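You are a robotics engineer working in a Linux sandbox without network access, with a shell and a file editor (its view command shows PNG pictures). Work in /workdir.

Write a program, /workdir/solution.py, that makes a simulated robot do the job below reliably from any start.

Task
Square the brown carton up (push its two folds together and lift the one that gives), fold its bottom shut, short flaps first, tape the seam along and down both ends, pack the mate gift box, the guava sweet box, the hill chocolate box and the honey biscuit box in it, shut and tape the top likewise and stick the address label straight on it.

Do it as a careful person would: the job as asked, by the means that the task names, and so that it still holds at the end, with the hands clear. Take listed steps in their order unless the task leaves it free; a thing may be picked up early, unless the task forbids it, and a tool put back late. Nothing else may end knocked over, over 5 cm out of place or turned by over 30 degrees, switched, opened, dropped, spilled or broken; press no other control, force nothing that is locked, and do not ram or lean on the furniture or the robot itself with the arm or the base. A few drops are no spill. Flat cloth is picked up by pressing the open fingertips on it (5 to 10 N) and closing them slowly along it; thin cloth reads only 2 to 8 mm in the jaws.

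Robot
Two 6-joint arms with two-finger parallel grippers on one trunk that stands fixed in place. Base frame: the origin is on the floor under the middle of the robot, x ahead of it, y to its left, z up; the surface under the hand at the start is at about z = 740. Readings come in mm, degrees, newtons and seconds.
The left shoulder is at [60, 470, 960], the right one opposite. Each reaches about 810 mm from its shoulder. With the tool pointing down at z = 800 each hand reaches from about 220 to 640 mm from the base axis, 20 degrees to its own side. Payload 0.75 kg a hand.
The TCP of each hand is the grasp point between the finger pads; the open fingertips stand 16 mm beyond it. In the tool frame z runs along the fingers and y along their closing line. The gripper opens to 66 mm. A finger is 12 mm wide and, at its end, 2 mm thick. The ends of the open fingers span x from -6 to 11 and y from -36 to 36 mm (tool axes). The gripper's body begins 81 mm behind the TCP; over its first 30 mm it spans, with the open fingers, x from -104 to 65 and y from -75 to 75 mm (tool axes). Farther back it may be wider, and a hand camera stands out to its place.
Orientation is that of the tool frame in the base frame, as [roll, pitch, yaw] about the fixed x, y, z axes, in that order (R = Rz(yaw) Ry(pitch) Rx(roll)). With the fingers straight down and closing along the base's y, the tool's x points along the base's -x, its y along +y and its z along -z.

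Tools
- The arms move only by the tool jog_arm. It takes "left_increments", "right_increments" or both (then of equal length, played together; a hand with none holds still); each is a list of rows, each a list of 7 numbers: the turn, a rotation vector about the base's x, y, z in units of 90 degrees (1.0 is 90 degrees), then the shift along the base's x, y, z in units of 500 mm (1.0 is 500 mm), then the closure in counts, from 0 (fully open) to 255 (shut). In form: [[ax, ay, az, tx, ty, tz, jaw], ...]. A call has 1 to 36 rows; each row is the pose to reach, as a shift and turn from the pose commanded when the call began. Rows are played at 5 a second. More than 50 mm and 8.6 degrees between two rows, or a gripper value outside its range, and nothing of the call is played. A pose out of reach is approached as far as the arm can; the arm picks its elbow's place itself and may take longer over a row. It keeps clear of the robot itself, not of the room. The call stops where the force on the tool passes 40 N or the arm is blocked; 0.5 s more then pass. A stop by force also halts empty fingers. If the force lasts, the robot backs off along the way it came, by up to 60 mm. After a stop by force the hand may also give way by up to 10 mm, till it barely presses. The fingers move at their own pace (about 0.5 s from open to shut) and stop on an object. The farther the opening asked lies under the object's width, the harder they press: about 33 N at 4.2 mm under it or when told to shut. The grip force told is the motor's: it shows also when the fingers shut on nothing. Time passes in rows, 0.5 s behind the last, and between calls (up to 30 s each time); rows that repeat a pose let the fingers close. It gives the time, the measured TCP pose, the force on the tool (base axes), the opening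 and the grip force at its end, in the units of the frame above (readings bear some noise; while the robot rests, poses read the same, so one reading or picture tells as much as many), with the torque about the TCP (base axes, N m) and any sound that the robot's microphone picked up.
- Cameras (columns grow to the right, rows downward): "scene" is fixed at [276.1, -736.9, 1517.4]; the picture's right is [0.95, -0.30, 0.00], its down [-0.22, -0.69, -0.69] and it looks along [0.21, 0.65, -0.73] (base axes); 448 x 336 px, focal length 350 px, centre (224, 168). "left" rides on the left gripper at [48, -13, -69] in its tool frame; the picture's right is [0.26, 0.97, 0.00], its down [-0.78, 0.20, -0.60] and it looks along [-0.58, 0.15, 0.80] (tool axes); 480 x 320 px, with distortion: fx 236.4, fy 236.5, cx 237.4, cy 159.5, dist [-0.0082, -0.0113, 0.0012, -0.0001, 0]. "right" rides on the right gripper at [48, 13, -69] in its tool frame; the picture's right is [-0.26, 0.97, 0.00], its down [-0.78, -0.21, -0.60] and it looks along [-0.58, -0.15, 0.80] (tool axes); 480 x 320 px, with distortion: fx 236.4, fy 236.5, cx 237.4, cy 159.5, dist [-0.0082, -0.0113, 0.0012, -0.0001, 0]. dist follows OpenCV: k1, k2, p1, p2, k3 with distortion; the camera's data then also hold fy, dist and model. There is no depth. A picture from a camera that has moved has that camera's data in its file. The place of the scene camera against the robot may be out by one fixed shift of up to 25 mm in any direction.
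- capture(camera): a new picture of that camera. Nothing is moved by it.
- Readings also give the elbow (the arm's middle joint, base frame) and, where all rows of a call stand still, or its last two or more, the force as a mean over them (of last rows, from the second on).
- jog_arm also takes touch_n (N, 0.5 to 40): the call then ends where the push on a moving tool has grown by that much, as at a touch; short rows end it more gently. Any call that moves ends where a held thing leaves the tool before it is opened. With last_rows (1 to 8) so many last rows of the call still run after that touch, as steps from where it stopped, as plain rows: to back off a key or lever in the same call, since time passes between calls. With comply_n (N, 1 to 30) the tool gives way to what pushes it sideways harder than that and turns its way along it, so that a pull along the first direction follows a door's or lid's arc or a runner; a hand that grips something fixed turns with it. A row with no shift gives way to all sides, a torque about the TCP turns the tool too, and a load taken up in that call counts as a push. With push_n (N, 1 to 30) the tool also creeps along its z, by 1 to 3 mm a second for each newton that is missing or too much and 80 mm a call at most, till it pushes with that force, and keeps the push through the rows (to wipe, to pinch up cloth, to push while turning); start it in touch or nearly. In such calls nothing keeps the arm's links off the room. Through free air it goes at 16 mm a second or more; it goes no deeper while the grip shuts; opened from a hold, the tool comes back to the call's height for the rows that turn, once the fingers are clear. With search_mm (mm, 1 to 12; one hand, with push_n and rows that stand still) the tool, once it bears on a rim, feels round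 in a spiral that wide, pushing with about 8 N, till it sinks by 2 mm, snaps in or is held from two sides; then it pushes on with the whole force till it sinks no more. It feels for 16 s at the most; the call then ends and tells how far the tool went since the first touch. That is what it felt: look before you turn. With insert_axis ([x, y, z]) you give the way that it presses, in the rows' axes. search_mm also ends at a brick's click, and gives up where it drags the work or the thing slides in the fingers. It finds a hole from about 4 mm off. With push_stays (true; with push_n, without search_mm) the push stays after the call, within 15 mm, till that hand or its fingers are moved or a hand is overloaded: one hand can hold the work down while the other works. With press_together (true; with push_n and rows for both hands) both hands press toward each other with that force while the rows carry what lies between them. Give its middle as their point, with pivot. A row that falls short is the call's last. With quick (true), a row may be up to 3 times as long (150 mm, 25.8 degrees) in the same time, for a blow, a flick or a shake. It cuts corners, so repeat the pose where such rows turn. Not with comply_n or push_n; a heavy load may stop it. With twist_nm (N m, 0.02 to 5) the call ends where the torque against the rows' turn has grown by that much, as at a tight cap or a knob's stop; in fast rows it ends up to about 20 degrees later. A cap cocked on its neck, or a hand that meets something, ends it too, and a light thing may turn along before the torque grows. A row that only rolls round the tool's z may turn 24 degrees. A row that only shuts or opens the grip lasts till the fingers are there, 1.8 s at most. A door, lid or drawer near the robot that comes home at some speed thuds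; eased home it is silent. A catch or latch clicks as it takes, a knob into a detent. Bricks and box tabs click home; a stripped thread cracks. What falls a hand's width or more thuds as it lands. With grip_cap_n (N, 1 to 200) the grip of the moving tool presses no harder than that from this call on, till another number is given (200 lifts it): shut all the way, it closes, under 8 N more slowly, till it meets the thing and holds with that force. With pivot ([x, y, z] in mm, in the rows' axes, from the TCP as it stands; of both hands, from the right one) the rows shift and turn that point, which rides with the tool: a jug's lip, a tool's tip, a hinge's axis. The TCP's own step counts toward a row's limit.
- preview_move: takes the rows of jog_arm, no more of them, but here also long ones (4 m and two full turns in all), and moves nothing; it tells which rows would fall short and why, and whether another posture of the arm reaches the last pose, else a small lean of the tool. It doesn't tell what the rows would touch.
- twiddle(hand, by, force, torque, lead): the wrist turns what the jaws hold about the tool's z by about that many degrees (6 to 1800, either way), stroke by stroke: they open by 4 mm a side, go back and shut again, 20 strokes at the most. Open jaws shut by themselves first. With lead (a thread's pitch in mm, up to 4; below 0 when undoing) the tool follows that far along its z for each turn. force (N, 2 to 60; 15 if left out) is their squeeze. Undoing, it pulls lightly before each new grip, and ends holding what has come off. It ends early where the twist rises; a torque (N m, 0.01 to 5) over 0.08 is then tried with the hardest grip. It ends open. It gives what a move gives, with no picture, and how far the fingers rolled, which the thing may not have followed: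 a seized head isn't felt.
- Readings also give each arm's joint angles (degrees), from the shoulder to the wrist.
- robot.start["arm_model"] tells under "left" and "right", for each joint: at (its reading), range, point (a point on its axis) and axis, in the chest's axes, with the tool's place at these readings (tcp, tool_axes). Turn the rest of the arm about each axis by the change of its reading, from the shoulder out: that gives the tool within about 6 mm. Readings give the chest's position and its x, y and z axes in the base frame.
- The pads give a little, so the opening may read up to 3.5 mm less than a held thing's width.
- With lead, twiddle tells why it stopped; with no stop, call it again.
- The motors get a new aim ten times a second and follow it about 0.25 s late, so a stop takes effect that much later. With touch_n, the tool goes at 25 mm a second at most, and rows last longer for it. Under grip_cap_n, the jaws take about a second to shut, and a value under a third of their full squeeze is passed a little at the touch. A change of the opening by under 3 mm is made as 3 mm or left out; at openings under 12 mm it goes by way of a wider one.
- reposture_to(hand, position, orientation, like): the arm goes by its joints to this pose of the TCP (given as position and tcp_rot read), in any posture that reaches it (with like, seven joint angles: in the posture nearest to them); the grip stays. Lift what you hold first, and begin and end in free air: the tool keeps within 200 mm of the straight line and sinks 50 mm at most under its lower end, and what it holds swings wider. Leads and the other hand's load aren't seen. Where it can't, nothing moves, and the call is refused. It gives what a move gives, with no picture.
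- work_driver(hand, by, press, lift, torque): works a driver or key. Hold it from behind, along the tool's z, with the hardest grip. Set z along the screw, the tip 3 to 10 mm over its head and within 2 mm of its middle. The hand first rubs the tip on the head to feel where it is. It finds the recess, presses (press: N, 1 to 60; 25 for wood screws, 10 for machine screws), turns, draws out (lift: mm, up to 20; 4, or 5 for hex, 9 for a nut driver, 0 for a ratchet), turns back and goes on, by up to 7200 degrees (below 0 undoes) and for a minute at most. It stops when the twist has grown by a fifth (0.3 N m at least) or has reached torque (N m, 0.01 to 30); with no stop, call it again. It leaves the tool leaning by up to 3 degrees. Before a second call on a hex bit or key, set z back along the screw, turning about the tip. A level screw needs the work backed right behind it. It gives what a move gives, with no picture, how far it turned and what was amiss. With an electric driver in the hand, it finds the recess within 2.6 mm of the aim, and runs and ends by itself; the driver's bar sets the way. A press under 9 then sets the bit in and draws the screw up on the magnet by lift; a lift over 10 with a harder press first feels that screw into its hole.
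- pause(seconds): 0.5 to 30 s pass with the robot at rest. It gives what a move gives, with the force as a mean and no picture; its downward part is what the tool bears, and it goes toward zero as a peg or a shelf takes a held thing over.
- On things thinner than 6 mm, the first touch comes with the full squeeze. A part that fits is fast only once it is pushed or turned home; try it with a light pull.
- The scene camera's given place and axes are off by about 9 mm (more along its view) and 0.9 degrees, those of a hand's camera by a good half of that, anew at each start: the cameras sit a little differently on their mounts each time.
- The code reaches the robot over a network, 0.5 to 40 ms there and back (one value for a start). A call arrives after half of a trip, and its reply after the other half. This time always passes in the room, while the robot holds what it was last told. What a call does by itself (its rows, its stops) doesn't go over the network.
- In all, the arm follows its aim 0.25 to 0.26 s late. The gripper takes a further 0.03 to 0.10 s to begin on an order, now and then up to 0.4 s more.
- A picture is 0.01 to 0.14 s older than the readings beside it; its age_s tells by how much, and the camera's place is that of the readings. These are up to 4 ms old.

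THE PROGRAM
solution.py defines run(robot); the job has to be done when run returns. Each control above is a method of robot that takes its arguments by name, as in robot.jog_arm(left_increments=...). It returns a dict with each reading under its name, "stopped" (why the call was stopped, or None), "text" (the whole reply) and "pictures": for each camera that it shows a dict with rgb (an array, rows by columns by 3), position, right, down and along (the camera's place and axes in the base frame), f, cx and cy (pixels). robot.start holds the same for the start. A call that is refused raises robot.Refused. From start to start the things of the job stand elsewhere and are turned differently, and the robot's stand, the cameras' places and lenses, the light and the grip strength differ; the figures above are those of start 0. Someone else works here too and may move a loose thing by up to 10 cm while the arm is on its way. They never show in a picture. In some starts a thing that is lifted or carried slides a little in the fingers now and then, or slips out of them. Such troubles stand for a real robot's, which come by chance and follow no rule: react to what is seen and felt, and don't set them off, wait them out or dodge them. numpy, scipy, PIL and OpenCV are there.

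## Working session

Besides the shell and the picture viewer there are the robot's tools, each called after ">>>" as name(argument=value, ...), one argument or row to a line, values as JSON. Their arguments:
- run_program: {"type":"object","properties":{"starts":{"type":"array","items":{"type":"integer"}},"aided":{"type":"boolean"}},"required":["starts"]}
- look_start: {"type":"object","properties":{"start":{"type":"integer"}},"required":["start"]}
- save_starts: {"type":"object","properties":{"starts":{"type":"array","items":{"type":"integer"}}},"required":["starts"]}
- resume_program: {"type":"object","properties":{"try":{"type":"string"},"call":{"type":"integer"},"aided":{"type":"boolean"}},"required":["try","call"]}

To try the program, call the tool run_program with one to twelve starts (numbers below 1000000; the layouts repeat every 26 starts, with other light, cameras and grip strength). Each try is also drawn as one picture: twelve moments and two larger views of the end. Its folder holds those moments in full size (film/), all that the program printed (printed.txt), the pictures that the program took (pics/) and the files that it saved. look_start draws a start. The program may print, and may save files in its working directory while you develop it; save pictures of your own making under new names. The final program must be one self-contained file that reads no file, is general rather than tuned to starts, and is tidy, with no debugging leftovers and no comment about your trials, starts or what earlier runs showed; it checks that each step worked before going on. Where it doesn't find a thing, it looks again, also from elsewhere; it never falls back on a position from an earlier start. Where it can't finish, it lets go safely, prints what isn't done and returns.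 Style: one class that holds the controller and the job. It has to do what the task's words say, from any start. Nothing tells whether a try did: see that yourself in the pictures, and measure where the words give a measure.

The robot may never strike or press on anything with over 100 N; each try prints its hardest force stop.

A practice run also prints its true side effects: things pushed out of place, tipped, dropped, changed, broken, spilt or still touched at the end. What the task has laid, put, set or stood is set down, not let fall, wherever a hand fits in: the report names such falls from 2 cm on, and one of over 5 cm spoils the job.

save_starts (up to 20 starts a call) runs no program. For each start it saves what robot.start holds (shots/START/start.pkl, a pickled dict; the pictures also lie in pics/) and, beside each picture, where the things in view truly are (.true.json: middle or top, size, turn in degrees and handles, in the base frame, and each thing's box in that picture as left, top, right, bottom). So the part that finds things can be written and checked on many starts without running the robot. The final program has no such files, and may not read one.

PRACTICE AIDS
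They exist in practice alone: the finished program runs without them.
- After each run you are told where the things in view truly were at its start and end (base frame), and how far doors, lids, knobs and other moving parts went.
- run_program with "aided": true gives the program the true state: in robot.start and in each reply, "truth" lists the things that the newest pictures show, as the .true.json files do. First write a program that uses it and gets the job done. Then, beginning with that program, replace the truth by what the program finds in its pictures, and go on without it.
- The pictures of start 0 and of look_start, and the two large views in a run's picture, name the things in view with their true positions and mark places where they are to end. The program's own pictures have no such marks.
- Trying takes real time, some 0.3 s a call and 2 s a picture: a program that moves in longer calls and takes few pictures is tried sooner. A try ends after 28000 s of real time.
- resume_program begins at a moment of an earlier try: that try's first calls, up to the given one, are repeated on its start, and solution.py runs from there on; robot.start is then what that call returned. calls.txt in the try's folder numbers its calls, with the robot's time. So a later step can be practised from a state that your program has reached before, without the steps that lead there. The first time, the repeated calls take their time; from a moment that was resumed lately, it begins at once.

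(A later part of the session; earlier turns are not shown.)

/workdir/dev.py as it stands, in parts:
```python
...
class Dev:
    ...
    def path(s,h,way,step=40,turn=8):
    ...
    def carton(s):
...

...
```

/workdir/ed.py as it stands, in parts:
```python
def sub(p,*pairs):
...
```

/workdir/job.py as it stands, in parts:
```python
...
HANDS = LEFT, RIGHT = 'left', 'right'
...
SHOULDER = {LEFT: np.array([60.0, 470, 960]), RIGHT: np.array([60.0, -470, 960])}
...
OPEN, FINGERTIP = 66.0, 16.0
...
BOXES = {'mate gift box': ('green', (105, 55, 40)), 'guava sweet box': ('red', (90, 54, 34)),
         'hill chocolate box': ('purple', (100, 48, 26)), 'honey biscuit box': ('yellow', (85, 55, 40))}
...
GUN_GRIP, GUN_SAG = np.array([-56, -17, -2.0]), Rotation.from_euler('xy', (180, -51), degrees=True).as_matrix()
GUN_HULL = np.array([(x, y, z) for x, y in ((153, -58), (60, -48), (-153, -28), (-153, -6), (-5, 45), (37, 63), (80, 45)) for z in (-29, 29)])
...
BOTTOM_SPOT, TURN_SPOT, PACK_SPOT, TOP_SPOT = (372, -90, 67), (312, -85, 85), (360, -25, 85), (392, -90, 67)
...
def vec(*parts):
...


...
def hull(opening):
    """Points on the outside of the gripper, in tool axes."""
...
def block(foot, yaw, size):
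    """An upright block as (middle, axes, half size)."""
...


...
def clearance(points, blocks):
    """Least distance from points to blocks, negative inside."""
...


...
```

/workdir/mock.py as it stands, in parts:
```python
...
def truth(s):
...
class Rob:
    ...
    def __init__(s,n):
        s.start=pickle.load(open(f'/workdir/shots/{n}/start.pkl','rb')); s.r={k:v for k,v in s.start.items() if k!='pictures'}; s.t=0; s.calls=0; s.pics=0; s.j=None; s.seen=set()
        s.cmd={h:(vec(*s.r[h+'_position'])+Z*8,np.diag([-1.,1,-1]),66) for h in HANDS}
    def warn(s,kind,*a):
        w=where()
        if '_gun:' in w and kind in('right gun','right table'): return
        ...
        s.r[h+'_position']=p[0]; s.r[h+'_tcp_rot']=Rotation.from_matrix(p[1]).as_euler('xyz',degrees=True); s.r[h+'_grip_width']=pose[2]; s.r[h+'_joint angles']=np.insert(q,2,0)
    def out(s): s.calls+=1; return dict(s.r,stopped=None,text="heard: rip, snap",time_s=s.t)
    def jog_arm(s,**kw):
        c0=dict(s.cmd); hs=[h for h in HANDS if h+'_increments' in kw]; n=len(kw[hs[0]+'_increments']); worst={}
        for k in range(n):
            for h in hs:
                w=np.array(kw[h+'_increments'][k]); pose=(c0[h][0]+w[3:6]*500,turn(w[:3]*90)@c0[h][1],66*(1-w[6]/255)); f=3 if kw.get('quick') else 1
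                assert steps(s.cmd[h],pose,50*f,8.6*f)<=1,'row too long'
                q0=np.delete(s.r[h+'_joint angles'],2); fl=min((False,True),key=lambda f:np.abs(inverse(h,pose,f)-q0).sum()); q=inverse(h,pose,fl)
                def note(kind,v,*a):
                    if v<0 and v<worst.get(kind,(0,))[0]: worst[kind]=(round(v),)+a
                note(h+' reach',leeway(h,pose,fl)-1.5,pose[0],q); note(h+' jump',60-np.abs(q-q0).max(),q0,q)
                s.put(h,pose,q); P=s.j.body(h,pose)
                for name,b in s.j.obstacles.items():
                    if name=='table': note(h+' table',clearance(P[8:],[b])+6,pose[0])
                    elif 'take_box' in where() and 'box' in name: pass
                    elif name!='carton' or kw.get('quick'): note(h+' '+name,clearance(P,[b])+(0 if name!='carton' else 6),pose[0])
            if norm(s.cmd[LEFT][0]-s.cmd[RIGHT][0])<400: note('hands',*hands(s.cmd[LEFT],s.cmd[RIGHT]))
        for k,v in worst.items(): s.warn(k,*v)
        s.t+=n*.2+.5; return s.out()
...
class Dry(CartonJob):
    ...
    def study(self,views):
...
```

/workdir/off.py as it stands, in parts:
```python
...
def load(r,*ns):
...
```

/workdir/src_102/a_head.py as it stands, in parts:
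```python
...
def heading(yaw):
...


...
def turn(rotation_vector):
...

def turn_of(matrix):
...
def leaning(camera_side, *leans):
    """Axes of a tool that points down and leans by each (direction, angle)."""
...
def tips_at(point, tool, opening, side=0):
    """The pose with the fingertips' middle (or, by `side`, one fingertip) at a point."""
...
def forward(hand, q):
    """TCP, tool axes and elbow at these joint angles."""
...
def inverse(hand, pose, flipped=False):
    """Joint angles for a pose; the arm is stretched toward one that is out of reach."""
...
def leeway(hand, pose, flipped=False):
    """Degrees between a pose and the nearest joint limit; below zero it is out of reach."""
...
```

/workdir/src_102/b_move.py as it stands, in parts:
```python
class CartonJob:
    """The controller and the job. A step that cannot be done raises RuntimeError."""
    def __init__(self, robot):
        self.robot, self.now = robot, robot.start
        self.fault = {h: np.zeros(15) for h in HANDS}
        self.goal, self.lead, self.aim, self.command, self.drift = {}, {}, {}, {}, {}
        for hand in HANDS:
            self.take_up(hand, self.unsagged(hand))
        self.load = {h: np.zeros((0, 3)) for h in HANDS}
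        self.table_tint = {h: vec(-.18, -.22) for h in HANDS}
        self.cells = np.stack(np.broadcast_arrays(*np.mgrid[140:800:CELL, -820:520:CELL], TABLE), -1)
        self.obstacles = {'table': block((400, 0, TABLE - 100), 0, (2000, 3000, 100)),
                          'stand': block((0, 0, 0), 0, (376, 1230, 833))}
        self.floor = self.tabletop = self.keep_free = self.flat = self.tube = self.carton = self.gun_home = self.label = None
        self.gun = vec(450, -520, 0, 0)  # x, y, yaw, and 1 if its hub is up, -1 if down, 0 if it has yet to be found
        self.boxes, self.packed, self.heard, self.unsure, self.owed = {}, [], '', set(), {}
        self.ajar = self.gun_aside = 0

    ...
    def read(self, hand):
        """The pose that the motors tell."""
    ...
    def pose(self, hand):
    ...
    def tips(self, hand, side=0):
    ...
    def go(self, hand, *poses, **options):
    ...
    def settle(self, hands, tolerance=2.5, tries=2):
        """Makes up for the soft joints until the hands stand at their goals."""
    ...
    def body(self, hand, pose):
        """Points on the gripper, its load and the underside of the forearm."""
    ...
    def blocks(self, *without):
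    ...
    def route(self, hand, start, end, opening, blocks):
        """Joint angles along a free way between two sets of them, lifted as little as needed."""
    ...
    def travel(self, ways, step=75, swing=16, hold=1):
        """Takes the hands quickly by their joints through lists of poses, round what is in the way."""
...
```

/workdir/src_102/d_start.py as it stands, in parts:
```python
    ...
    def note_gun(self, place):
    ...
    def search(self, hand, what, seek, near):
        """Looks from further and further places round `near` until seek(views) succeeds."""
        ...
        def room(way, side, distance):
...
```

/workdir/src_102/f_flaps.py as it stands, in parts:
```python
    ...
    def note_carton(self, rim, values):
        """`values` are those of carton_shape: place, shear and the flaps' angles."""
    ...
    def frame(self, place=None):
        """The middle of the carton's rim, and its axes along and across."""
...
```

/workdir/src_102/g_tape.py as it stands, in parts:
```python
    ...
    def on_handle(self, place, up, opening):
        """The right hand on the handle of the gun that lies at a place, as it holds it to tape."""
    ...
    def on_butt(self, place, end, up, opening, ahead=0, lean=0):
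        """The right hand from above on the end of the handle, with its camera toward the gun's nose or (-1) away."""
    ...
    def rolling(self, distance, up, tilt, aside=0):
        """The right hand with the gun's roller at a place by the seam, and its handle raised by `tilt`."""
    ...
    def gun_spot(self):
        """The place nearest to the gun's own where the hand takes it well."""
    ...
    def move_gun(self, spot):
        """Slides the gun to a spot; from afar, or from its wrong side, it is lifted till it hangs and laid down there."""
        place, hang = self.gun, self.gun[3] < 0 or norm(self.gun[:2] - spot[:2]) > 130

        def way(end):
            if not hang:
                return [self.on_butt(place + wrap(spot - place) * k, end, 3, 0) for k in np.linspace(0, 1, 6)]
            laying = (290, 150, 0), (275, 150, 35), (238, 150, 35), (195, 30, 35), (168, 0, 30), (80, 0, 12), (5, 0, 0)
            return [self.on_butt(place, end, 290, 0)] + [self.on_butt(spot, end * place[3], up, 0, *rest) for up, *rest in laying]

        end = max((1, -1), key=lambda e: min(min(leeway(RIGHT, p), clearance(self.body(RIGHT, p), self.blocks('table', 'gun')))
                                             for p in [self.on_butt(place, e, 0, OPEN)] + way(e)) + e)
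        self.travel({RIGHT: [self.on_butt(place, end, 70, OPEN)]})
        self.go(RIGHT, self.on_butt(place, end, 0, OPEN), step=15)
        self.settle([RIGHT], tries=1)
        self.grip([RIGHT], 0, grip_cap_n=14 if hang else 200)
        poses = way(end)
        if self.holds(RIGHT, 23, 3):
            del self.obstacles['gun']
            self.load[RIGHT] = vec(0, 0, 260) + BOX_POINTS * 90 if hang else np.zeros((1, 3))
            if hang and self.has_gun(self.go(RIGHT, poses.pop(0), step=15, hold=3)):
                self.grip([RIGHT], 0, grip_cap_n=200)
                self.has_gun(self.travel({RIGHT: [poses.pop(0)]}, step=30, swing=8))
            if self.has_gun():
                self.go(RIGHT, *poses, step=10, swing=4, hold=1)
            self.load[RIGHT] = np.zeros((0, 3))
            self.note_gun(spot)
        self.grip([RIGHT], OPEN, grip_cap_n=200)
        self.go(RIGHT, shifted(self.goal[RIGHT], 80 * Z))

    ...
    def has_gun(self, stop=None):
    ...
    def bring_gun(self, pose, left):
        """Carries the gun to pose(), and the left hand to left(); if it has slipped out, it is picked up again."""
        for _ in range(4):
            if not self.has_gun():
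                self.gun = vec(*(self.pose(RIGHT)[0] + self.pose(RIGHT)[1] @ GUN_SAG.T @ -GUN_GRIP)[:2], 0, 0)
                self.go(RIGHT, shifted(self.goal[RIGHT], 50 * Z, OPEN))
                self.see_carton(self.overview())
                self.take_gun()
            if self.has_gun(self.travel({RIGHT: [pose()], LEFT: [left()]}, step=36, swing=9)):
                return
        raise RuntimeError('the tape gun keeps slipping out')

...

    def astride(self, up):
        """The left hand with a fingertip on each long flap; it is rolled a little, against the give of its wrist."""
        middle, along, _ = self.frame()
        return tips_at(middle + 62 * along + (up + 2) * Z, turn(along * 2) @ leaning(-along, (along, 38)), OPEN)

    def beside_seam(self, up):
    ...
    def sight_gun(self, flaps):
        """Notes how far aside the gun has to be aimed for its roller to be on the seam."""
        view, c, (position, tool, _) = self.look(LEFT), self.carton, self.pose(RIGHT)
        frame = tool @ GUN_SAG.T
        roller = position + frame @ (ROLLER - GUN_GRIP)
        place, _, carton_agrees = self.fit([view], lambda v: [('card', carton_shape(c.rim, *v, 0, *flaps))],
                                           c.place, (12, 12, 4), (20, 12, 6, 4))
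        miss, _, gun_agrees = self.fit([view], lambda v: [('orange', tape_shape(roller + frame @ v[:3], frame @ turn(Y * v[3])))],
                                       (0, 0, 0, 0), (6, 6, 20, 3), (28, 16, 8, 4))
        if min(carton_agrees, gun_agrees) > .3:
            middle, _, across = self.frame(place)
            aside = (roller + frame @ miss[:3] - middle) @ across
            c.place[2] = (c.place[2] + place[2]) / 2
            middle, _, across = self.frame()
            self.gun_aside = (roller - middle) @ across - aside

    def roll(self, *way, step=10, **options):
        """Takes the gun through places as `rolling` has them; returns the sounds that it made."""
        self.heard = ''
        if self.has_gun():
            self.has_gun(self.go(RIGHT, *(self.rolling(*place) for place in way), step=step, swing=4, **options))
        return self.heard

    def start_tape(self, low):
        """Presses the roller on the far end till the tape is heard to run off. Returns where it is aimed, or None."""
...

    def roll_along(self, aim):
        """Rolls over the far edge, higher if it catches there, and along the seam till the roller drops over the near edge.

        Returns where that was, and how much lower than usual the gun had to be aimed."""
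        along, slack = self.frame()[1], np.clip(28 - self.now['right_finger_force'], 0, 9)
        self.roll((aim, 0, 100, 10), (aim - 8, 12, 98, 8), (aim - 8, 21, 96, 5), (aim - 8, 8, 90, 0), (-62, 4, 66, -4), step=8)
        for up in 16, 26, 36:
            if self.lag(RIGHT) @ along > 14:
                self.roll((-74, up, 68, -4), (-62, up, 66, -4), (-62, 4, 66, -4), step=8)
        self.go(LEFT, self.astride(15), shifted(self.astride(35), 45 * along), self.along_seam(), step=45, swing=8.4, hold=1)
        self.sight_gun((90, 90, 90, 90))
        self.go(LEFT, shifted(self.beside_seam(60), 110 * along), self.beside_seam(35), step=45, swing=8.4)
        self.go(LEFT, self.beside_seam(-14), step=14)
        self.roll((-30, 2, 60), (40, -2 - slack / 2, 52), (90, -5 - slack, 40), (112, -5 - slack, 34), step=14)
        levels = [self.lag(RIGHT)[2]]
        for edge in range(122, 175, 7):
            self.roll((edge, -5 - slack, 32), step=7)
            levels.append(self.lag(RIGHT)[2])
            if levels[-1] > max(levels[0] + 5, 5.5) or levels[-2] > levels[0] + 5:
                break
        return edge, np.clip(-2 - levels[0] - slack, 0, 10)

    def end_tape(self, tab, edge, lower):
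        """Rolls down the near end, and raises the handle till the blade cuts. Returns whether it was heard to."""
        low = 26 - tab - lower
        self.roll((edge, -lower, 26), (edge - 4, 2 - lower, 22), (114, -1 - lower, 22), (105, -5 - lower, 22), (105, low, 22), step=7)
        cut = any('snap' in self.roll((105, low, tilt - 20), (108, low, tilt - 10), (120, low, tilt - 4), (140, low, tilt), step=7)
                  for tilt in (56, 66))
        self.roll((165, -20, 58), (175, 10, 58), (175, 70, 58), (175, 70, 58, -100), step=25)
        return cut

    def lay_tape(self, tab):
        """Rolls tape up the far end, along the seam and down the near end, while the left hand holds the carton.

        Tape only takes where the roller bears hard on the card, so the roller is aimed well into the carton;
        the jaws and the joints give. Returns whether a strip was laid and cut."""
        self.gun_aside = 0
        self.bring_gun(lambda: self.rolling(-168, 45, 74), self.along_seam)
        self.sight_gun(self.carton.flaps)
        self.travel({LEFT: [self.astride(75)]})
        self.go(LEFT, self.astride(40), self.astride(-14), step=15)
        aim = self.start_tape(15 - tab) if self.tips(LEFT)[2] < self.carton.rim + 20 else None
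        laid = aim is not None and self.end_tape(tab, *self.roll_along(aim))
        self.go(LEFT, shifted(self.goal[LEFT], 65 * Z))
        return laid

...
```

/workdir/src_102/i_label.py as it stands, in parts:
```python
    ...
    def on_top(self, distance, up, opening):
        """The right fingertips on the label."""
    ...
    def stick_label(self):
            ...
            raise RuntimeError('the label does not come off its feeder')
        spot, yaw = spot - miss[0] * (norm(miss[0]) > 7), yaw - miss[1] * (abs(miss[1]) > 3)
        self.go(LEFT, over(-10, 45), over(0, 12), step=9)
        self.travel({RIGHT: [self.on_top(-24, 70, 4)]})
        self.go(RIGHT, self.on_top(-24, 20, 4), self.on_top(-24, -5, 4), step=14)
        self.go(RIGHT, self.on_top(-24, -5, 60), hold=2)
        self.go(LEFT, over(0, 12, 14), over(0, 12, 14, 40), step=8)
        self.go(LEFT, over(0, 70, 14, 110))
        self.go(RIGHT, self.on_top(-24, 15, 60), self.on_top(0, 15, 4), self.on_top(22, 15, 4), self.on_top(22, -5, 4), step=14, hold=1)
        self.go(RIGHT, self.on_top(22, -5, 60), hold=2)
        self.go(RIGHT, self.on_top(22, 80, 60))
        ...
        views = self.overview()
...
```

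View /workdir/view/a.png

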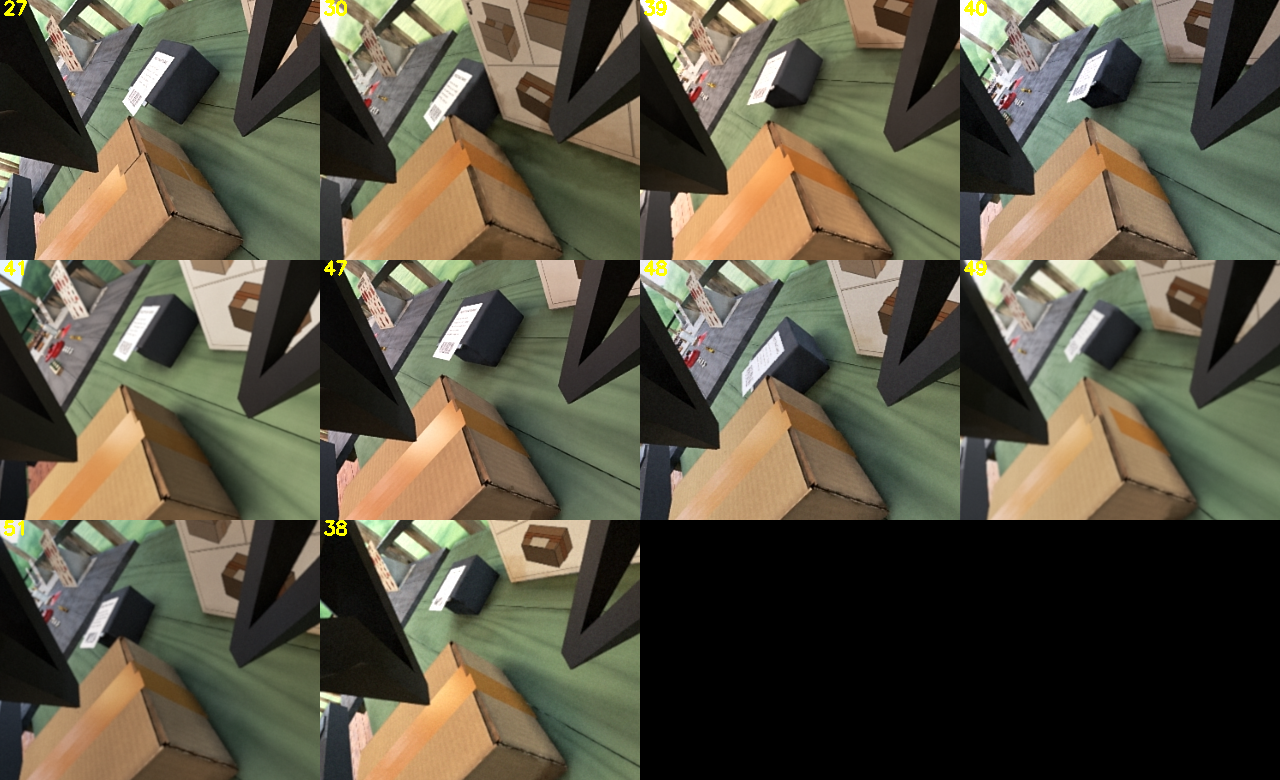

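```bash
cd /workdir && cat > tr7.py <<'E'
import sys,glob,re
for run in sys.argv[1:]:
  for d in sorted(glob.glob('runs/%s_start*'%run)):
    L=open(d+'/log.txt').read().split('\n')
    for i,l in enumerate(L):
        if re.search(r'end_tape:\d+>roll:',l) and 'rows' in l and int(re.search(r'rows (\d+)',l)[1])<20 and '<genexpr>' not in l:
            blk=' '.join(L[i+1:i+4]).split('#')[0]
            r=re.search(r'roller \[([^]]*)\] tilt (\S+) skew \[[^]]*\] read \[([^]]*)\] (\S+)',blk); M=re.search(r'M (\S+) w (\S+) ff (\S+)',blk)
            if not r or float(r[2])>45: continue
            lag=re.search(r'lag \[([^]]*)\]',l)[1]
            T=[x.split()[1] for x in L[i:i+40] if x.startswith('   taped')][:2]
            n=lambda s:' '.join('%4.0f'%float(x) for x in s.split())
            print(d[5:].replace('start',''),l.split()[0],'ff',M[3],'w',M[2],'M %5s'%M[1],'true',n(r[1]),r[2],'read',n(r[3]),r[4],'lag',n(lag),''.join(w[0] for w in re.findall('rip|snap',l)),*T)
E
python3 tr7.py 101 102 | sort -k4,4n
```

```text
102_27 #156 ff 21 w 23.0 M  0.71 true  137  -12  -58 28 read  124   17  -45 24 lag   16   -2    6 
102_27 #196 ff 21 w 23.0 M  0.61 true  137    3  -60 29 read  125   11  -44 24 lag   15   -2    6 r 1.00 1.00
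102_27 #342 ff 21 w 23.4 M  0.85 true  136    7  -48 29 read  126   16  -32 24 lag   18   -2    6 r 1.00 1.00
102_30 #179 ff 23 w 22.0 M  0.69 true  137    5  -50 27 read  124  -18  -48 24 lag   15   -2    7 rr 1.00 1.00
102_30 #328 ff 23 w 23.2 M  0.72 true  133   12  -46 30 read  118   -1  -34 24 lag   16   -1    7 r 1.00 1.00
102_47 #152 ff 24 w 22.9 M  0.76 true  136   -6  -63 29 read  120    4  -48 24 lag   15   -0    9 r 1.00 1.00
102_47 #303 ff 24 w 22.7 M  0.64 true  135    8  -49 28 read  120   19  -35 24 lag   14   -0    9  1.00 0.05
102_47 #344 ff 25 w 22.3 M  0.68 true  132  -11  -45 27 read  118  -10  -35 24 lag   13   -0    9 r 1.00 1.00
102_49 #129 ff 26 w 22.3 M  0.77 true  134  -11  -53 26 read  124    2  -47 24 lag   14   -1    8 r 1.00 1.00
102_49 #278 ff 27 w 22.3 M  0.75 true  135   -5  -42 27 read  125    9  -33 23 lag   19   -2    7 rr 1.00 1.00
102_51 #313 ff 27 w 22.5 M  0.78 true  135    4  -46 28 read  120   -4  -33 24 lag   18   -2    7 r 1.00 1.00
102_51 #160 ff 28 w 22.5 M  0.79 true  136    6  -60 29 read  119   -4  -47 24 lag   18   -2    8 r 1.00 1.00
102_38 #293 ff 32 w 22.1 M  1.02 true  138   14  -47 28 read  136   -1  -33 24 lag   25   -5    2 rr 1.00 1.00
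102_39 #285 ff 32 w 22.0 M  0.86 true  135   -0  -46 27 read  129   -0  -37 25 lag   18   -3    9 r 1.00 1.00
102_38 #132 ff 33 w 22.0 M  0.89 true  132    3  -56 25 read  134   12  -48 24 lag   16   -1    8 rr 1.00 1.00
102_39 #126 ff 33 w 22.0 M  0.90 true  134   -1  -62 28 read  129    4  -49 24 lag   18   -2    9 rr 1.00 1.00
102_40 #162 ff 33 w 22.0 M  0.85 true  139   -2  -51 26 read  126   -7  -47 24 lag   20   -2    8 rr 1.00 1.00
102_40 #315 ff 33 w 22.0 M  0.73 true  135   -5  -36 25 read  123   -6  -34 24 lag   21   -3    8 r 1.00 1.00
102_41 #145 ff 33 w 22.0 M  0.91 true  133  -12  -56 27 read  130    1  -48 24 lag   16   -1    8 rr 1.00 1.00
102_41 #296 ff 33 w 22.0 M  0.91 true  135   -3  -43 27 read  129    4  -34 24 lag   22   -3    7 rr 1.00 1.00
102_48 #153 ff 33 w 22.3 M  0.84 true  138    1  -55 28 read  130   -9  -47 24 lag   22   -4    7 rr 1.00 1.00
102_48 #301 ff 33 w 21.9 M  0.72 true  136    0  -37 26 read  130    4  -33 24 lag   21   -3    8 r 1.00 1.00
102_50 #131 ff 33 w 22.3 M  0.94 true  138   -1  -58 29 read  122    0  -48 24 lag   22   -2    8 rr 1.00 1.00
102_50 #288 ff 33 w 22.6 M  0.92 true  135  -28  -45 29 read  120  -15  -35 24 lag   26   -3    8 
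```

```bash
cd /workdir && sed -n 80,130p mock.py; cat mall.sh
```

```text
        super().see_carton(views,*flaps)
    def seek_gun(self,*a): return True
    def move_gun(self,spot): print('   move gun',self.gun,spot); super().move_gun(spot)
    def seek_label(self,*a): return True
    def study(self,views):
        T=self.T
        if 'brown carton' in T: c=T['brown carton']; self.flat=vec(*(vec(*c['centre'])-122*heading(c['yaw']))[:2],c['yaw'])
        else: c=T['brown carton back wall']; self.flat=vec(*(vec(*c['centre'])-292*heading(-90))[:2],-90)
        for n,(col,size) in BOXES.items():
            t=T.get(n,dict(centre=(400,290,0),yaw=0)); self.note_box(n,box_at(size,*t['centre'][:2],t['yaw']))
        t=T['address label']; self.label=vec(*t['centre'][:2],t['yaw']+90)
        self.note_label()
        self.note_gun(vec(*dict([(1, [392, -624, -9]), (2, [474, -637, -12]), (3, [447, -707, 32]), (4, [422, -609, -13]), (6, [394, -659, 10]), (7, [466, -662, 2]), (8, [515, -660, 8]), (9, [410, -544, 28]), (11, [446, -559, 10]), (12, [548, -438, 2]), (13, [458, -452, 37]), (16, [344, -527, 3]), (17, [392, -657, 10]), (18, [390, -607, 11]), (19, [467, -594, 26]), (22, [440, -551, 19]), (25, [498, -631, -8]),(5,[340,-480,-10]),(10,[560,-420,-14]),(14,[360,-560,-13])]).get(self.n,(460,self.flat[1]-540,15)),1))
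        x,y=self.cells[...,0],self.cells[...,1]; self.tabletop=(x>215)&(x<760)&(y<480); self.keep_free=self.body(LEFT,self.at_folds(*self.flat_spot(-90))[LEFT]); self.floor=self.tabletop&((self.cells-vec(*self.flat[:2],TABLE))@heading(self.flat[2])<0)
if __name__=='__main__':
  for n in map(int,sys.argv[1:]):
    r=Rob(n); j=Dry(r); r.j=j; j.T=truth(n); j.n=n; print('start',n); out=[]
    try:
        for k_,(name,step) in enumerate(j.steps()):
            if os.environ.get("SKIP") and 7<=k_<12: continue
            t,c=r.t,time.process_time(); step(); name=='make room' and print('   ',[(*b.foot[:2].astype(int).tolist(),int(b.yaw),j.well_placed(k,b)) for k,b in j.boxes.items()]); name[:6]=='square' and print('    flat',j.flat,round(j.flat_cost(*j.flat))); out.append('%s %.0f+%.0f'%(name.split()[0]+name.split()[-1][:3],r.t-t,time.process_time()-c))
    except Exception as e: print('  FAILED',name,repr(e),where() or traceback.format_exc()[-400:] if not isinstance(e,RuntimeError) else '')
    print('   t %.0f calls %d pics %d'%(r.t,r.calls,r.pics),'; '.join(out))
cd /workdir; seq 0 25 | xargs -P 2 -I{} sh -c 'python3 mock.py {} > /tmp/m{}.txt'
```

```bash
cd /workdir && cat > solution.py <<'E'
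import sys; sys.path.insert(0,'/workdir'); from devrun import *
def run(robot):
    j=CartonJob(robot); rng=np.random.default_rng(1); out=[]
    for yaw0 in (0,180):
        p0=tips_at(vec(330,-540,930),leaning(heading(yaw0+ (20 if yaw0==0 else 0))),OPEN)
        j.travel({RIGHT:[p0]}); j.settle([RIGHT])
        for k in range(110):
            way=heading(yaw0+rng.uniform(-10,50))
            p=tips_at(vec(rng.uniform(195,285),rng.uniform(-680,-400),rng.uniform(750,800)),leaning(way,(heading(rng.uniform(0,360)),rng.uniform(0,12))),OPEN)
            if leeway(RIGHT,p)<3: continue
            c=j.command[RIGHT]
            row=np.r_[turn_of(p[1]@c[1].T)/90,(p[0]-c[0])/500,0].tolist()
            t=robot.preview_move(right_increments=[row])['text']
            out.append((p,t))
    pickle.dump(out,open('prev.pkl','wb')); print(len(out),out[0][1][:300],out[5][1][:300])
E
```

```text
(no output)
```

>>> run_program(
  starts=[42],
  aided=true,
)

```text
start 42: the program ran to its end; ended at 13 s after 215 calls; force stops 0; side effects: none; picture: runs/103_start42/film.png
truly, at the start (base frame, mm): brown carton middle [320.0, -65.0, 742.0], turned -90.0 degrees; mate gift box middle [247.0, 227.0, 760.0], turned -108.0 degrees; brown carton inside top [275.0, -65.0, 828.0], turned -90.0 degrees; guava sweet box middle [417.0, 314.0, 757.0], turned -87.0 degrees; hill chocolate box middle [356.0, 89.0, 753.0], turned 175.0 degrees; honey biscuit box middle [365.0, 225.0, 760.0], turned 0.0 degrees; address label middle [490.0, 180.0, 815.0], turned -90.0 degrees; brown carton left wall middle [320.0, -30.0, 749.0], turned to 2.0 degrees (shut 90.0, open 0.0); brown carton left bottom flap middle [230.0, -30.0, 749.0], turned to 0.0 degrees (shut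 90.0, open 0.0); brown carton front bottom flap middle [226.0, -65.0, 742.0], turned to 0.0 degrees (shut 90.0, open 0.0); brown carton left top flap middle [410.0, -30.0, 749.0], turned to 0.0 degrees (shut 90.0, open 0.0); brown carton front top flap middle [414.0, -65.0, 742.0], turned to 0.0 degrees (shut 90.0, open 0.0); brown carton back wall middle [320.0, -235.0, 752.0], turned to 178.0 degrees (shut 90.0, open 0.0); brown carton back bottom flap middle [226.0, -235.0, 752.0], turned to 0.0 degrees (shut 90.0, open 0.0); brown carton back top flap middle [414.0, -235.0, 752.0], turned to 0.0 degrees (shut 90.0, open 0.0); label feeder middle [516.0, 180.0, 777.0], turned -90.0 degrees
truly, at the end (base frame, mm): brown carton middle [320.0, -65.0, 742.0], turned -90.0 degrees; mate gift box middle [247.0, 227.0, 760.0], turned -108.0 degrees; brown carton inside top [275.0, -65.0, 828.0], turned -90.0 degrees; guava sweet box middle [417.0, 314.0, 757.0], turned -87.0 degrees; hill chocolate box middle [356.0, 89.0, 753.0], turned 175.0 degrees; honey biscuit box middle [365.0, 225.0, 760.0], turned 0.0 degrees; address label middle [490.0, 180.0, 815.0], turned -90.0 degrees; red tape gun middle [344.0, -506.0, 769.0], turned 10.0 degrees; brown carton right wall middle [320.0, -270.0, 745.0], turned to 2.0 degrees (shut 90.0, open 0.0); brown carton right top flap middle [410.0, -270.0, 745.0], turned to -0.0 degrees (shut 90.0, open 0.0); label feeder middle [516.0, 180.0, 777.0], turned -90.0 degrees; brown carton back wall middle [320.0, -235.0, 752.0], turned to 178.0 degrees (shut 90.0, open 0.0); brown carton back top flap middle [414.0, -235.0, 752.0], turned to 0.0 degrees (shut 90.0, open 0.0); brown carton back bottom flap middle [226.0, -235.0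, 752.0], turned to 0.0 degrees (shut 90.0, open 0.0); brown carton left wall middle [320.0, -30.0, 749.0], turned to 2.0 degrees (shut 90.0, open 0.0); brown carton left bottom flap middle [230.0, -30.0, 749.0], turned to 0.0 degrees (shut 90.0, open 0.0)
truly, parts that move: brown carton left wall turns from 90 (shut) to 0 (open) degrees: 2 at the start, 2 to 2 on the way, 2 at the end; brown carton left bottom flap turns from 90 (shut) to 0 (open) degrees: 0 at the start, 0 to 0 on the way, 0 at the end; brown carton front bottom flap turns from 90 (shut) to 0 (open) degrees: 0 at the start, 0 to 0 on the way, 0 at the end; brown carton left top flap turns from 90 (shut) to 0 (open) degrees: 0 at the start, 0 to 0 on the way, 0 at the end; brown carton front top flap turns from 90 (shut) to 0 (open) degrees: 0 at the start, 0 to 0 on the way, 0 at the end; brown carton back wall turns from 90 (shut) to 0 (open) degrees: 178 at the start, 178 to 178 on the way, 178 at the end; brown carton back bottom flap turns from 90 (shut) to 0 (open) degrees: 0 at the start, 0 to 0 on the way, 0 at the end; brown carton back top flap turns from 90 (shut) to 0 (open) degrees: 0 at the start, 0 to 0 on the way, 0 at the end
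212 every row is in reach right hand would fall short: row 1 (row 1: the arm would meet the robot's body; short by 39.0 mm and 2.0 degrees; no clear posture reaches the last pose from here; it does with the tool turned by [12.0, 27.0, 5.0] degrees about the base axes)
```

```bash
cd /workdir && cat > t_ped.py <<'E'
from job import *
import pickle
D=pickle.load(open('runs/103_start42/prev.pkl','rb'))
bad=np.array(['body' in t for p,t in D]); print(bad.sum(),len(D),bad[:100].sum(),sum('fall short' in t and 'body' not in t for p,t in D))
P=[hull(66)@p[1].T+p[0] for p,t in D]
stand=block((0,0,0),0,(376,1230,833))
g=np.array([clearance(q,[stand]) for q in P]); print('stand only: bad gaps',np.sort(g[bad]).round()[-12:],'good',np.sort(g[~bad]).round()[:12])
res=[]
for sx,sy,top,cx in itertools.product(range(60,260,20),range(80,300,20),range(860,1040,20),(60,)):
    b=block((cx,-470,0),0,(sx,sy,top)); gg=np.minimum(g,[clearance(q,[b]) for q in P])
    res.append((((gg>4)&bad).sum()*4+((gg<=4)&~bad).sum(),((gg>4)&bad).sum(),sx,sy,top))
for r in sorted(res)[:8]: print(r)
E
python3 t_ped.py
```

```text
67 212 39 6
stand only: bad gaps [-1.  1.  4.  4.  5.  8.  9. 13. 14. 14. 18. 24.] good [-8. -7. -6. -6. -5. -5. -4. -4. -4. -4. -4. -3.]
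(np.int64(37), np.int64(0), 160, 120, 900)
(np.int64(37), np.int64(0), 160, 140, 900)
(np.int64(38), np.int64(0), 160, 120, 920)
(np.int64(38), np.int64(0), 160, 140, 920)
(np.int64(39), np.int64(0), 160, 120, 940)
(np.int64(39), np.int64(0), 160, 120, 960)
(np.int64(39), np.int64(0), 160, 120, 980)
(np.int64(39), np.int64(0), 160, 120, 1000)
```

```bash
cd /workdir && PYTHONPATH=. python3 - <<'E'
from ed import sub
sub('b_move.py',("""'stand': block((0, 0, 0), 0, (376, 1230, 833))}
""","""'stand': block((0, 0, 0), 0, (376, 1230, 833))}
        self.obstacles.update({h + ' shoulder': block(SHOULDER[h] * (1, 1, 0), 0, (160, 130, 940)) for h in HANDS})
"""))
sub('g_tape.py',
("""        end = max((1, -1), key=lambda e: min(min(leeway(RIGHT, p), clearance(self.body(RIGHT, p), self.blocks('table', 'gun')))
                                             for p in [self.on_butt(place, e, 0, OPEN)] + way(e)) + e)
        self.travel({RIGHT: [self.on_butt(place, end, 70, OPEN)]})
        self.go(RIGHT, self.on_butt(place, end, 0, OPEN), step=15)
""","""        def room(end):
            return end + min(min(leeway(RIGHT, p), clearance(self.body(RIGHT, p), self.blocks('table', 'gun')))
                             for p in [self.on_butt(place, end, 0, OPEN)] + way(end))

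        for end in sorted((1, -1), key=room, reverse=True):
            self.travel({RIGHT: [self.on_butt(place, end, 70, OPEN)]})
            if not self.go(RIGHT, self.on_butt(place, end, 0, OPEN), step=15):
                break
            self.go(RIGHT, self.on_butt(place, end, 90, OPEN))
        else:
            return
"""),
('''        """Carries the gun to pose(), and the left hand to left(); if it has slipped out, it is picked up again."""''',
 '''        """Carries the gun to pose(), and the left hand to left(); if it has slipped out, it is picked up again.

        The gun is swung close by the robot, clear of what stands along the far side of the table."""'''),
("self.travel({RIGHT: [pose()], LEFT: [left()]}, step=36, swing=9)","self.travel({RIGHT: [self.rolling(-70, 90, 66, -170), pose()], LEFT: [left()]}, step=36, swing=9)"),
("""    def astride(self, up):
        \"\"\"The left hand with a fingertip on each long flap; it is rolled a little, against the give of its wrist.\"\"\"
        middle, along, _ = self.frame()
        return tips_at(middle + 62 * along + (up + 2) * Z, turn(along * 2) @ leaning(-along, (along, 38)), OPEN)
""","""    def astride(self, up, aside=0):
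        \"\"\"The left hand with a fingertip on each long flap; it is rolled a little, against the give of its wrist.\"\"\"
        middle, along, across = self.frame()
        return tips_at(middle + 62 * along + aside * across + (up + 2) * Z, turn(along * -2.5) @ leaning(-along, (along, 38)), OPEN)
"""),
('''        """Notes how far aside the gun has to be aimed for its roller to be on the seam."""''',
 '''        """Notes how far aside the gun has to be aimed for its roller to be on the seam.

        Returns how far aside the left camera sees the carton."""'''),
("""            self.gun_aside = (roller - middle) @ across - aside
""","""            self.gun_aside = (roller - middle) @ across - aside
        return (place - c.place) @ self.frame()[2] * (carton_agrees > .3)
"""),
("""        self.heard = ''
        if self.has_gun():
            self.has_gun(self.go(RIGHT, *(self.rolling(*place) for place in way), step=step, swing=4, **options))
        return self.heard
""","""        before = len(self.heard)
        if self.has_gun():
            self.has_gun(self.go(RIGHT, *(self.rolling(*place) for place in way), step=step, swing=4, **options))
        return self.heard[before:]
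"""),
("""    def roll_along(self, aim):""","""    def roll_along(self, aim, slack):"""),
("""        along, slack = self.frame()[1], np.clip(28 - self.now['right_finger_force'], 0, 9)
        self.roll((aim, 0, 100, 10), (aim - 8, 12, 98, 8), (aim - 8, 21, 96, 5), (aim - 8, 8, 90, 0), (-62, 4, 66, -4), step=8)
""","""        along, on_top = self.frame()[1], (-62, 1 - slack, 66, -4)
        self.roll((aim, 0, 100, 10), (aim - 8, 12, 98, 8), (aim - 8, 21, 96, 5), (aim - 8, 8, 90, 0), (-82, 5, 79, -2), on_top, step=8)
"""),
("self.roll((-74, up, 68, -4), (-62, up, 66, -4), (-62, 4, 66, -4), step=8)","self.roll((-74, up, 68, -4), (-62, up, 66, -4), on_top, step=8)"),
("self.roll((-30, 2, 60), (40, -2 - slack / 2, 52), (90, -5 - slack, 40)","self.roll((-30, -slack, 60), (40, -2 - slack, 52), (90, -5 - slack, 40)"),
("""    def end_tape(self, tab, edge, lower):""","""    def end_tape(self, tab, slack, edge, lower):"""),
("""        low = 26 - tab - lower
        self.roll((edge, -lower, 26), (edge - 4, 2 - lower, 22), (114, -1 - lower, 22), (105, -5 - lower, 22), (105, low, 22), step=7)
        cut = any('snap' in self.roll((105, low, tilt - 20), (108, low, tilt - 10), (120, low, tilt - 4), (140, low, tilt), step=7)
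""","""        low, aim = 26 - tab - lower, 104 - slack
        self.roll((edge, -lower, 26), (edge - 4, 2 - lower, 22), (114, -1 - lower, 22), (aim, -5 - lower, 22), (aim, low, 22), step=7)
        cut = any('snap' in self.roll((aim, low, tilt - 20), (108, low, tilt - 10), (120, low, tilt - 4), (140, low, tilt), step=7)
"""),
("""        the jaws and the joints give. Returns whether a strip was laid and cut.\"\"\"""","""        the joints give, and so do the jaws, the weaker the more. Returns whether one whole strip was laid and cut.\"\"\""""),
("""        self.sight_gun(self.carton.flaps)
        self.travel({LEFT: [self.astride(75)]})
        self.go(LEFT, self.astride(40), self.astride(-14), step=15)
        aim = self.start_tape(15 - tab) if self.tips(LEFT)[2] < self.carton.rim + 20 else None
        laid = aim is not None and self.end_tape(tab, *self.roll_along(aim))
""","""        aside = 2 + np.clip(self.sight_gun(self.carton.flaps) / 2, -4, 4)
        self.travel({LEFT: [self.astride(75, aside)]})
        self.go(LEFT, self.astride(40, aside), self.astride(-14, aside), step=15)
        laid = self.tips(LEFT)[2] < self.carton.rim + 20 and abs(self.lag(LEFT) @ self.frame()[2]) < 12
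        if laid := laid and (aim := self.start_tape(15 - tab)):
            self.heard, slack = '', np.clip(.85 * (32 - self.now['right_finger_force']), 0, 10)
            ending = self.roll_along(aim, slack)
            whole = 'snap' not in self.heard
            laid = self.end_tape(tab, slack, *ending) and whole
"""))
sub('i_label.py',("self.go(RIGHT, self.on_top(-24, 15, 60), self.on_top(0, 15, 4), self.on_top(22, 15, 4), self.on_top(22, -5, 4), step=14, hold=1)",
"self.go(RIGHT, self.on_top(-24, 45, 60), hold=1)\n        self.go(RIGHT, self.on_top(22, 45, 4), self.on_top(22, 20, 4), self.on_top(22, -5, 4), step=14, hold=1)"))
E
PYTHONPATH=. python3 - <<'E'
s=open('/workdir/mock.py').read()
s=s.replace("""                for name,b in s.j.obstacles.items():
""","""                if s.leaf: note(h+' LEAFLET',clearance(P,[s.leaf])-15,pose[0])
                for name,b in s.j.obstacles.items():
""")
s=s.replace("""s.j=None; s.seen=set()
""","""s.j=None; s.seen=set()
        l={2:(779,-446,-89),4:(649,-264,-92),5:(730,-329,-91),7:(736,-223,-108),9:(711,-305,-82),10:(778,-276,-90),16:(699,-200,-90),17:(749,-350,-90),20:(697,-187,-92),22:(724,-285,-90),23:(746,-227,-97),24:(667,-212,-102),25:(721,-262,-92)}.get(n)
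        s.leaf=l and (vec(l[0],l[1],873)-heading(l[2]+90)*26,turn(Z*(l[2]+90))@turn(Y*27),vec(4,210,149))
""")
open('/workdir/mock.py','w').write(s)
E
sh build.sh; for s in 24 4 16; do python3 mock.py $s | cut -c1-170; done
```

```text
start 24
    [(570, 285, 90, True), (335, 355, -62, True), (330, 225, 30, True), (459, 270, 76, True)]
    flat [395.  25. -90.] 4
   tape:1674>put_gun:1535>bring_gun:1528>travel:531 right LEAFLET -2 [ 410. -501.  978.]
  FAILED tape the bottom RuntimeError('the tape does not lie all along the seam') 
   t 451 calls 205 pics 44 findthi 9+1; makeroo 22+1; squareup 41+2; standup 19+1; foldfla 14+0; foldfla 25+1
start 4
    [(345, 300, 90, True), (300, 165, 75, True), (525, 195, 105, True), (420, 165, 105, True)]
    flat [360. -15. -90.] 33
   move gun [ 422. -609.  -13.    1.] [ 432. -619.   -8.    1.]
   tape:1674>put_gun:1535>bring_gun:1528>travel:531 right LEAFLET -5 [ 429. -538.  974.]
  FAILED tape the bottom RuntimeError('the tape does not lie all along the seam') 
   t 489 calls 230 pics 47 findthi 9+1; makeroo 44+1; squareup 42+2; standup 20+0; foldfla 14+0; foldfla 25+1
start 16
    [(315, 345, 90, True), (417, 314, -87, True), (510, 330, 90, True), (365, 225, 0, True)]
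   square_up:1211>pinch_folds:1140>feel_down:472 right gun -2 [ 361. -393.  757.]
    flat [360.   5. -90.] 32
   move gun [ 344. -527.    3.    1.] [ 364. -557.   23.    1.]
   tape:1672>take_gun:1508>move_gun:1458 right stand -2 [ 238. -549.  764.]
   tape:1672>take_gun:1508>move_gun:1464 right stand -2 [ 238. -549.  764.]
   move gun [ 364. -557.   23.    1.] [ 344. -527.    3.    1.]
   move gun [ 344. -527.    3.    1.] [ 364. -557.   23.    1.]
   move gun [ 364. -557.   23.    1.] [ 344. -527.    3.    1.]
   move gun [ 344. -527.    3.    1.] [ 364. -557.   23.    1.]
   move gun [ 364. -557.   23.    1.] [ 344. -527.    3.    1.]
   move gun [ 344. -527.    3.    1.] [ 364. -557.   23.    1.]
   move gun [ 364. -557.   23.    1.] [ 344. -527.    3.    1.]
  FAILED tape the bottom RuntimeError('the tape does not lie all along the seam') 
   t 520 calls 256 pics 48 findthi 10+1; makeroo 22+1; squareup 40+2; standup 19+0; foldfla 14+0; foldfla 25+1
```

```bash
cd /workdir && sed -i 's/text="heard: rip, snap"/text="heard: rip"+", snap"*("end_tape" in where())/' mock.py && cat > t_via.py <<'E'
from mock import *
import mock
def test(n,via,spot,rim):
    r=Rob(n); j=Dry(r); r.j=j; j.T=truth(n); j.n=n; j.study(None); j.gun_home=j.gun; g=j.gun_spot(); del j.obstacles['gun']
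    for b in BOXES: j.obstacles.pop(b)
    j.load[RIGHT]=(GUN_HULL-GUN_GRIP)@GUN_SAG; out=[]
    for fl in (50,90):
        j.note_carton(rim,(*spot,0,88,88,fl,fl))
        for a,b in ((j.on_handle(g,170,0),j.rolling(-168,45,74)),(j.rolling(175,70,58,-100),j.on_handle(g,130,0))):
            P=[a]+([j.rolling(*via)] if via else [])+[b]; w=[]
            if min(leeway(RIGHT,p) for p in P)<0: return -99,0
            for p,q in zip(P,P[1:]): w+=list(j.route(RIGHT,inverse(RIGHT,p),inverse(RIGHT,q),0,j.blocks()))
            B=[j.body(RIGHT,(*forward(RIGHT,q)[:2],0)) for q in w]
            out.append((min(clearance(p,[r.leaf]) for p in B),len(w)))
    return round(min(o[0] for o in out)),max(o[1] for o in out)
for via in (None,(-70,90,66,-170),(-40,90,66,-260),(0,90,60,-250),(20,90,60,-300),(20,60,60,-350),(40,90,50,-300)):
    print(via,[min(test(n,via,s,r) for s,r in ((BOTTOM_SPOT,927),(TOP_SPOT,844))) for n in (4,24,16,9,20,22)])
E
python3 t_via.py
```

```text
None [(-3, 66), (-2, 69), (83, 61), (76, 58), (39, 64), (64, 61)]
(-70, 90, 66, -170) [(-1, 85), (-1, 91), (84, 69), (76, 70), (40, 79), (64, 73)]
(-40, 90, 66, -260) [(10, 95), (-2, 84), (84, 75), (76, 77), (51, 81), (64, 77)]
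(0, 90, 60, -250) [(10, 73), (3, 73), (84, 62), (76, 59), (49, 63), (64, 62)]
(20, 90, 60, -300) [(15, 71), (6, 73), (84, 74), (76, 67), (49, 70), (64, 66)]
(20, 60, 60, -350) [(-99, 0), (-99, 0), (-99, 0), (-99, 0), (-99, 0), (-99, 0)]
(40, 90, 50, -300) [(43, 100), (13, 95), (84, 104), (76, 102), (71, 98), (64, 98)]
```

```bash
cd /workdir && cat > t_via.py <<'E'
from mock import *
cases=[]
for n in (4,24,20):
  for spot,rim in ((BOTTOM_SPOT,927),(TOP_SPOT,844)):
    r=Rob(n); j=Dry(r); r.j=j; j.T=truth(n); j.n=n; j.study(None)
    if n==24: j.note_gun(vec(476,-542,-3,1))
    if n==20: j.note_gun(vec(472,-509,-3,1))
    j.gun_home=j.gun; g=j.gun_spot(); del j.obstacles['gun']
    for b in BOXES: j.obstacles.pop(b)
    j.load[RIGHT]=(GUN_HULL-GUN_GRIP)@GUN_SAG; j.note_carton(rim,(*spot,0,88,88,50,50))
    cases.append((r,j,[j.on_handle(g,170,0),j.rolling(-168,45,74),j.rolling(175,70,58,-100),j.on_handle(g,130,0)]))
def pose(x,y,z,yaw,tilt): return vec(x,y,z),turn(Z*yaw)@turn(Y*tilt)@turn(X*90)@GUN_SAG,0
r,j,E=cases[0]; print(E[1][0],turn_of(pose(0,0,0,-23,74)[1]@E[1][1].T),inverse(RIGHT,E[0]),inverse(RIGHT,E[1]),inverse(RIGHT,E[2]))
def test(v):
    p=pose(*v)
    if leeway(RIGHT,p)<12: return None
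    qv=inverse(RIGHT,p); c=[];ln=0;o=[]
    for r,j,E in cases:
        for e in E:
            q=inverse(RIGHT,e); W=np.linspace(q,qv,9)[1:-1]; B=[j.body(RIGHT,(*forward(RIGHT,a)[:2],0)) for a in W]
            c.append(min(clearance(b,[r.leaf]) for b in B)); o.append(min(clearance(b,j.blocks()) for b in B[1:])); ln+=np.abs(q-qv).max()/24
    return round(min(c)),round(min(o)),round(ln),v
R=[t for v in itertools.product((330,380,430),(-450,-350),(1100,1170),(-40,-20,0),(50,70)) if (t:=test(v))]
for t in sorted(R,key=lambda t:-(min(t[0],50)+min(t[1],22)-t[2]*.5))[:10]: print(t)
E
time python3 t_via.py
```

```text
[ 507. -145. 1173.] [0. 0. 0.] [-35. -12. 135.  35.  28. 126.] [ 32.  15.  57.  11.  67. -41.] [105.  -8.  88. -46.  83.  25.]
(22, 40, 147, (330, -450, 1100, -40, 50))
(22, 41, 147, (330, -450, 1100, -40, 70))
(17, 23, 139, (380, -450, 1170, -40, 50))
(17, 56, 141, (330, -450, 1170, -40, 70))
(14, 47, 137, (380, -450, 1170, -40, 70))
(18, 23, 146, (380, -450, 1100, -40, 50))
(16, 34, 143, (380, -450, 1100, -40, 70))
(15, 39, 142, (330, -450, 1170, -40, 50))
(11, 2, 103, (330, -350, 1170, -40, 50))
(6, 31, 135, (430, -450, 1170, -40, 70))
real	0m7.769s
user	0m7.941s
sys	0m0.024s
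```

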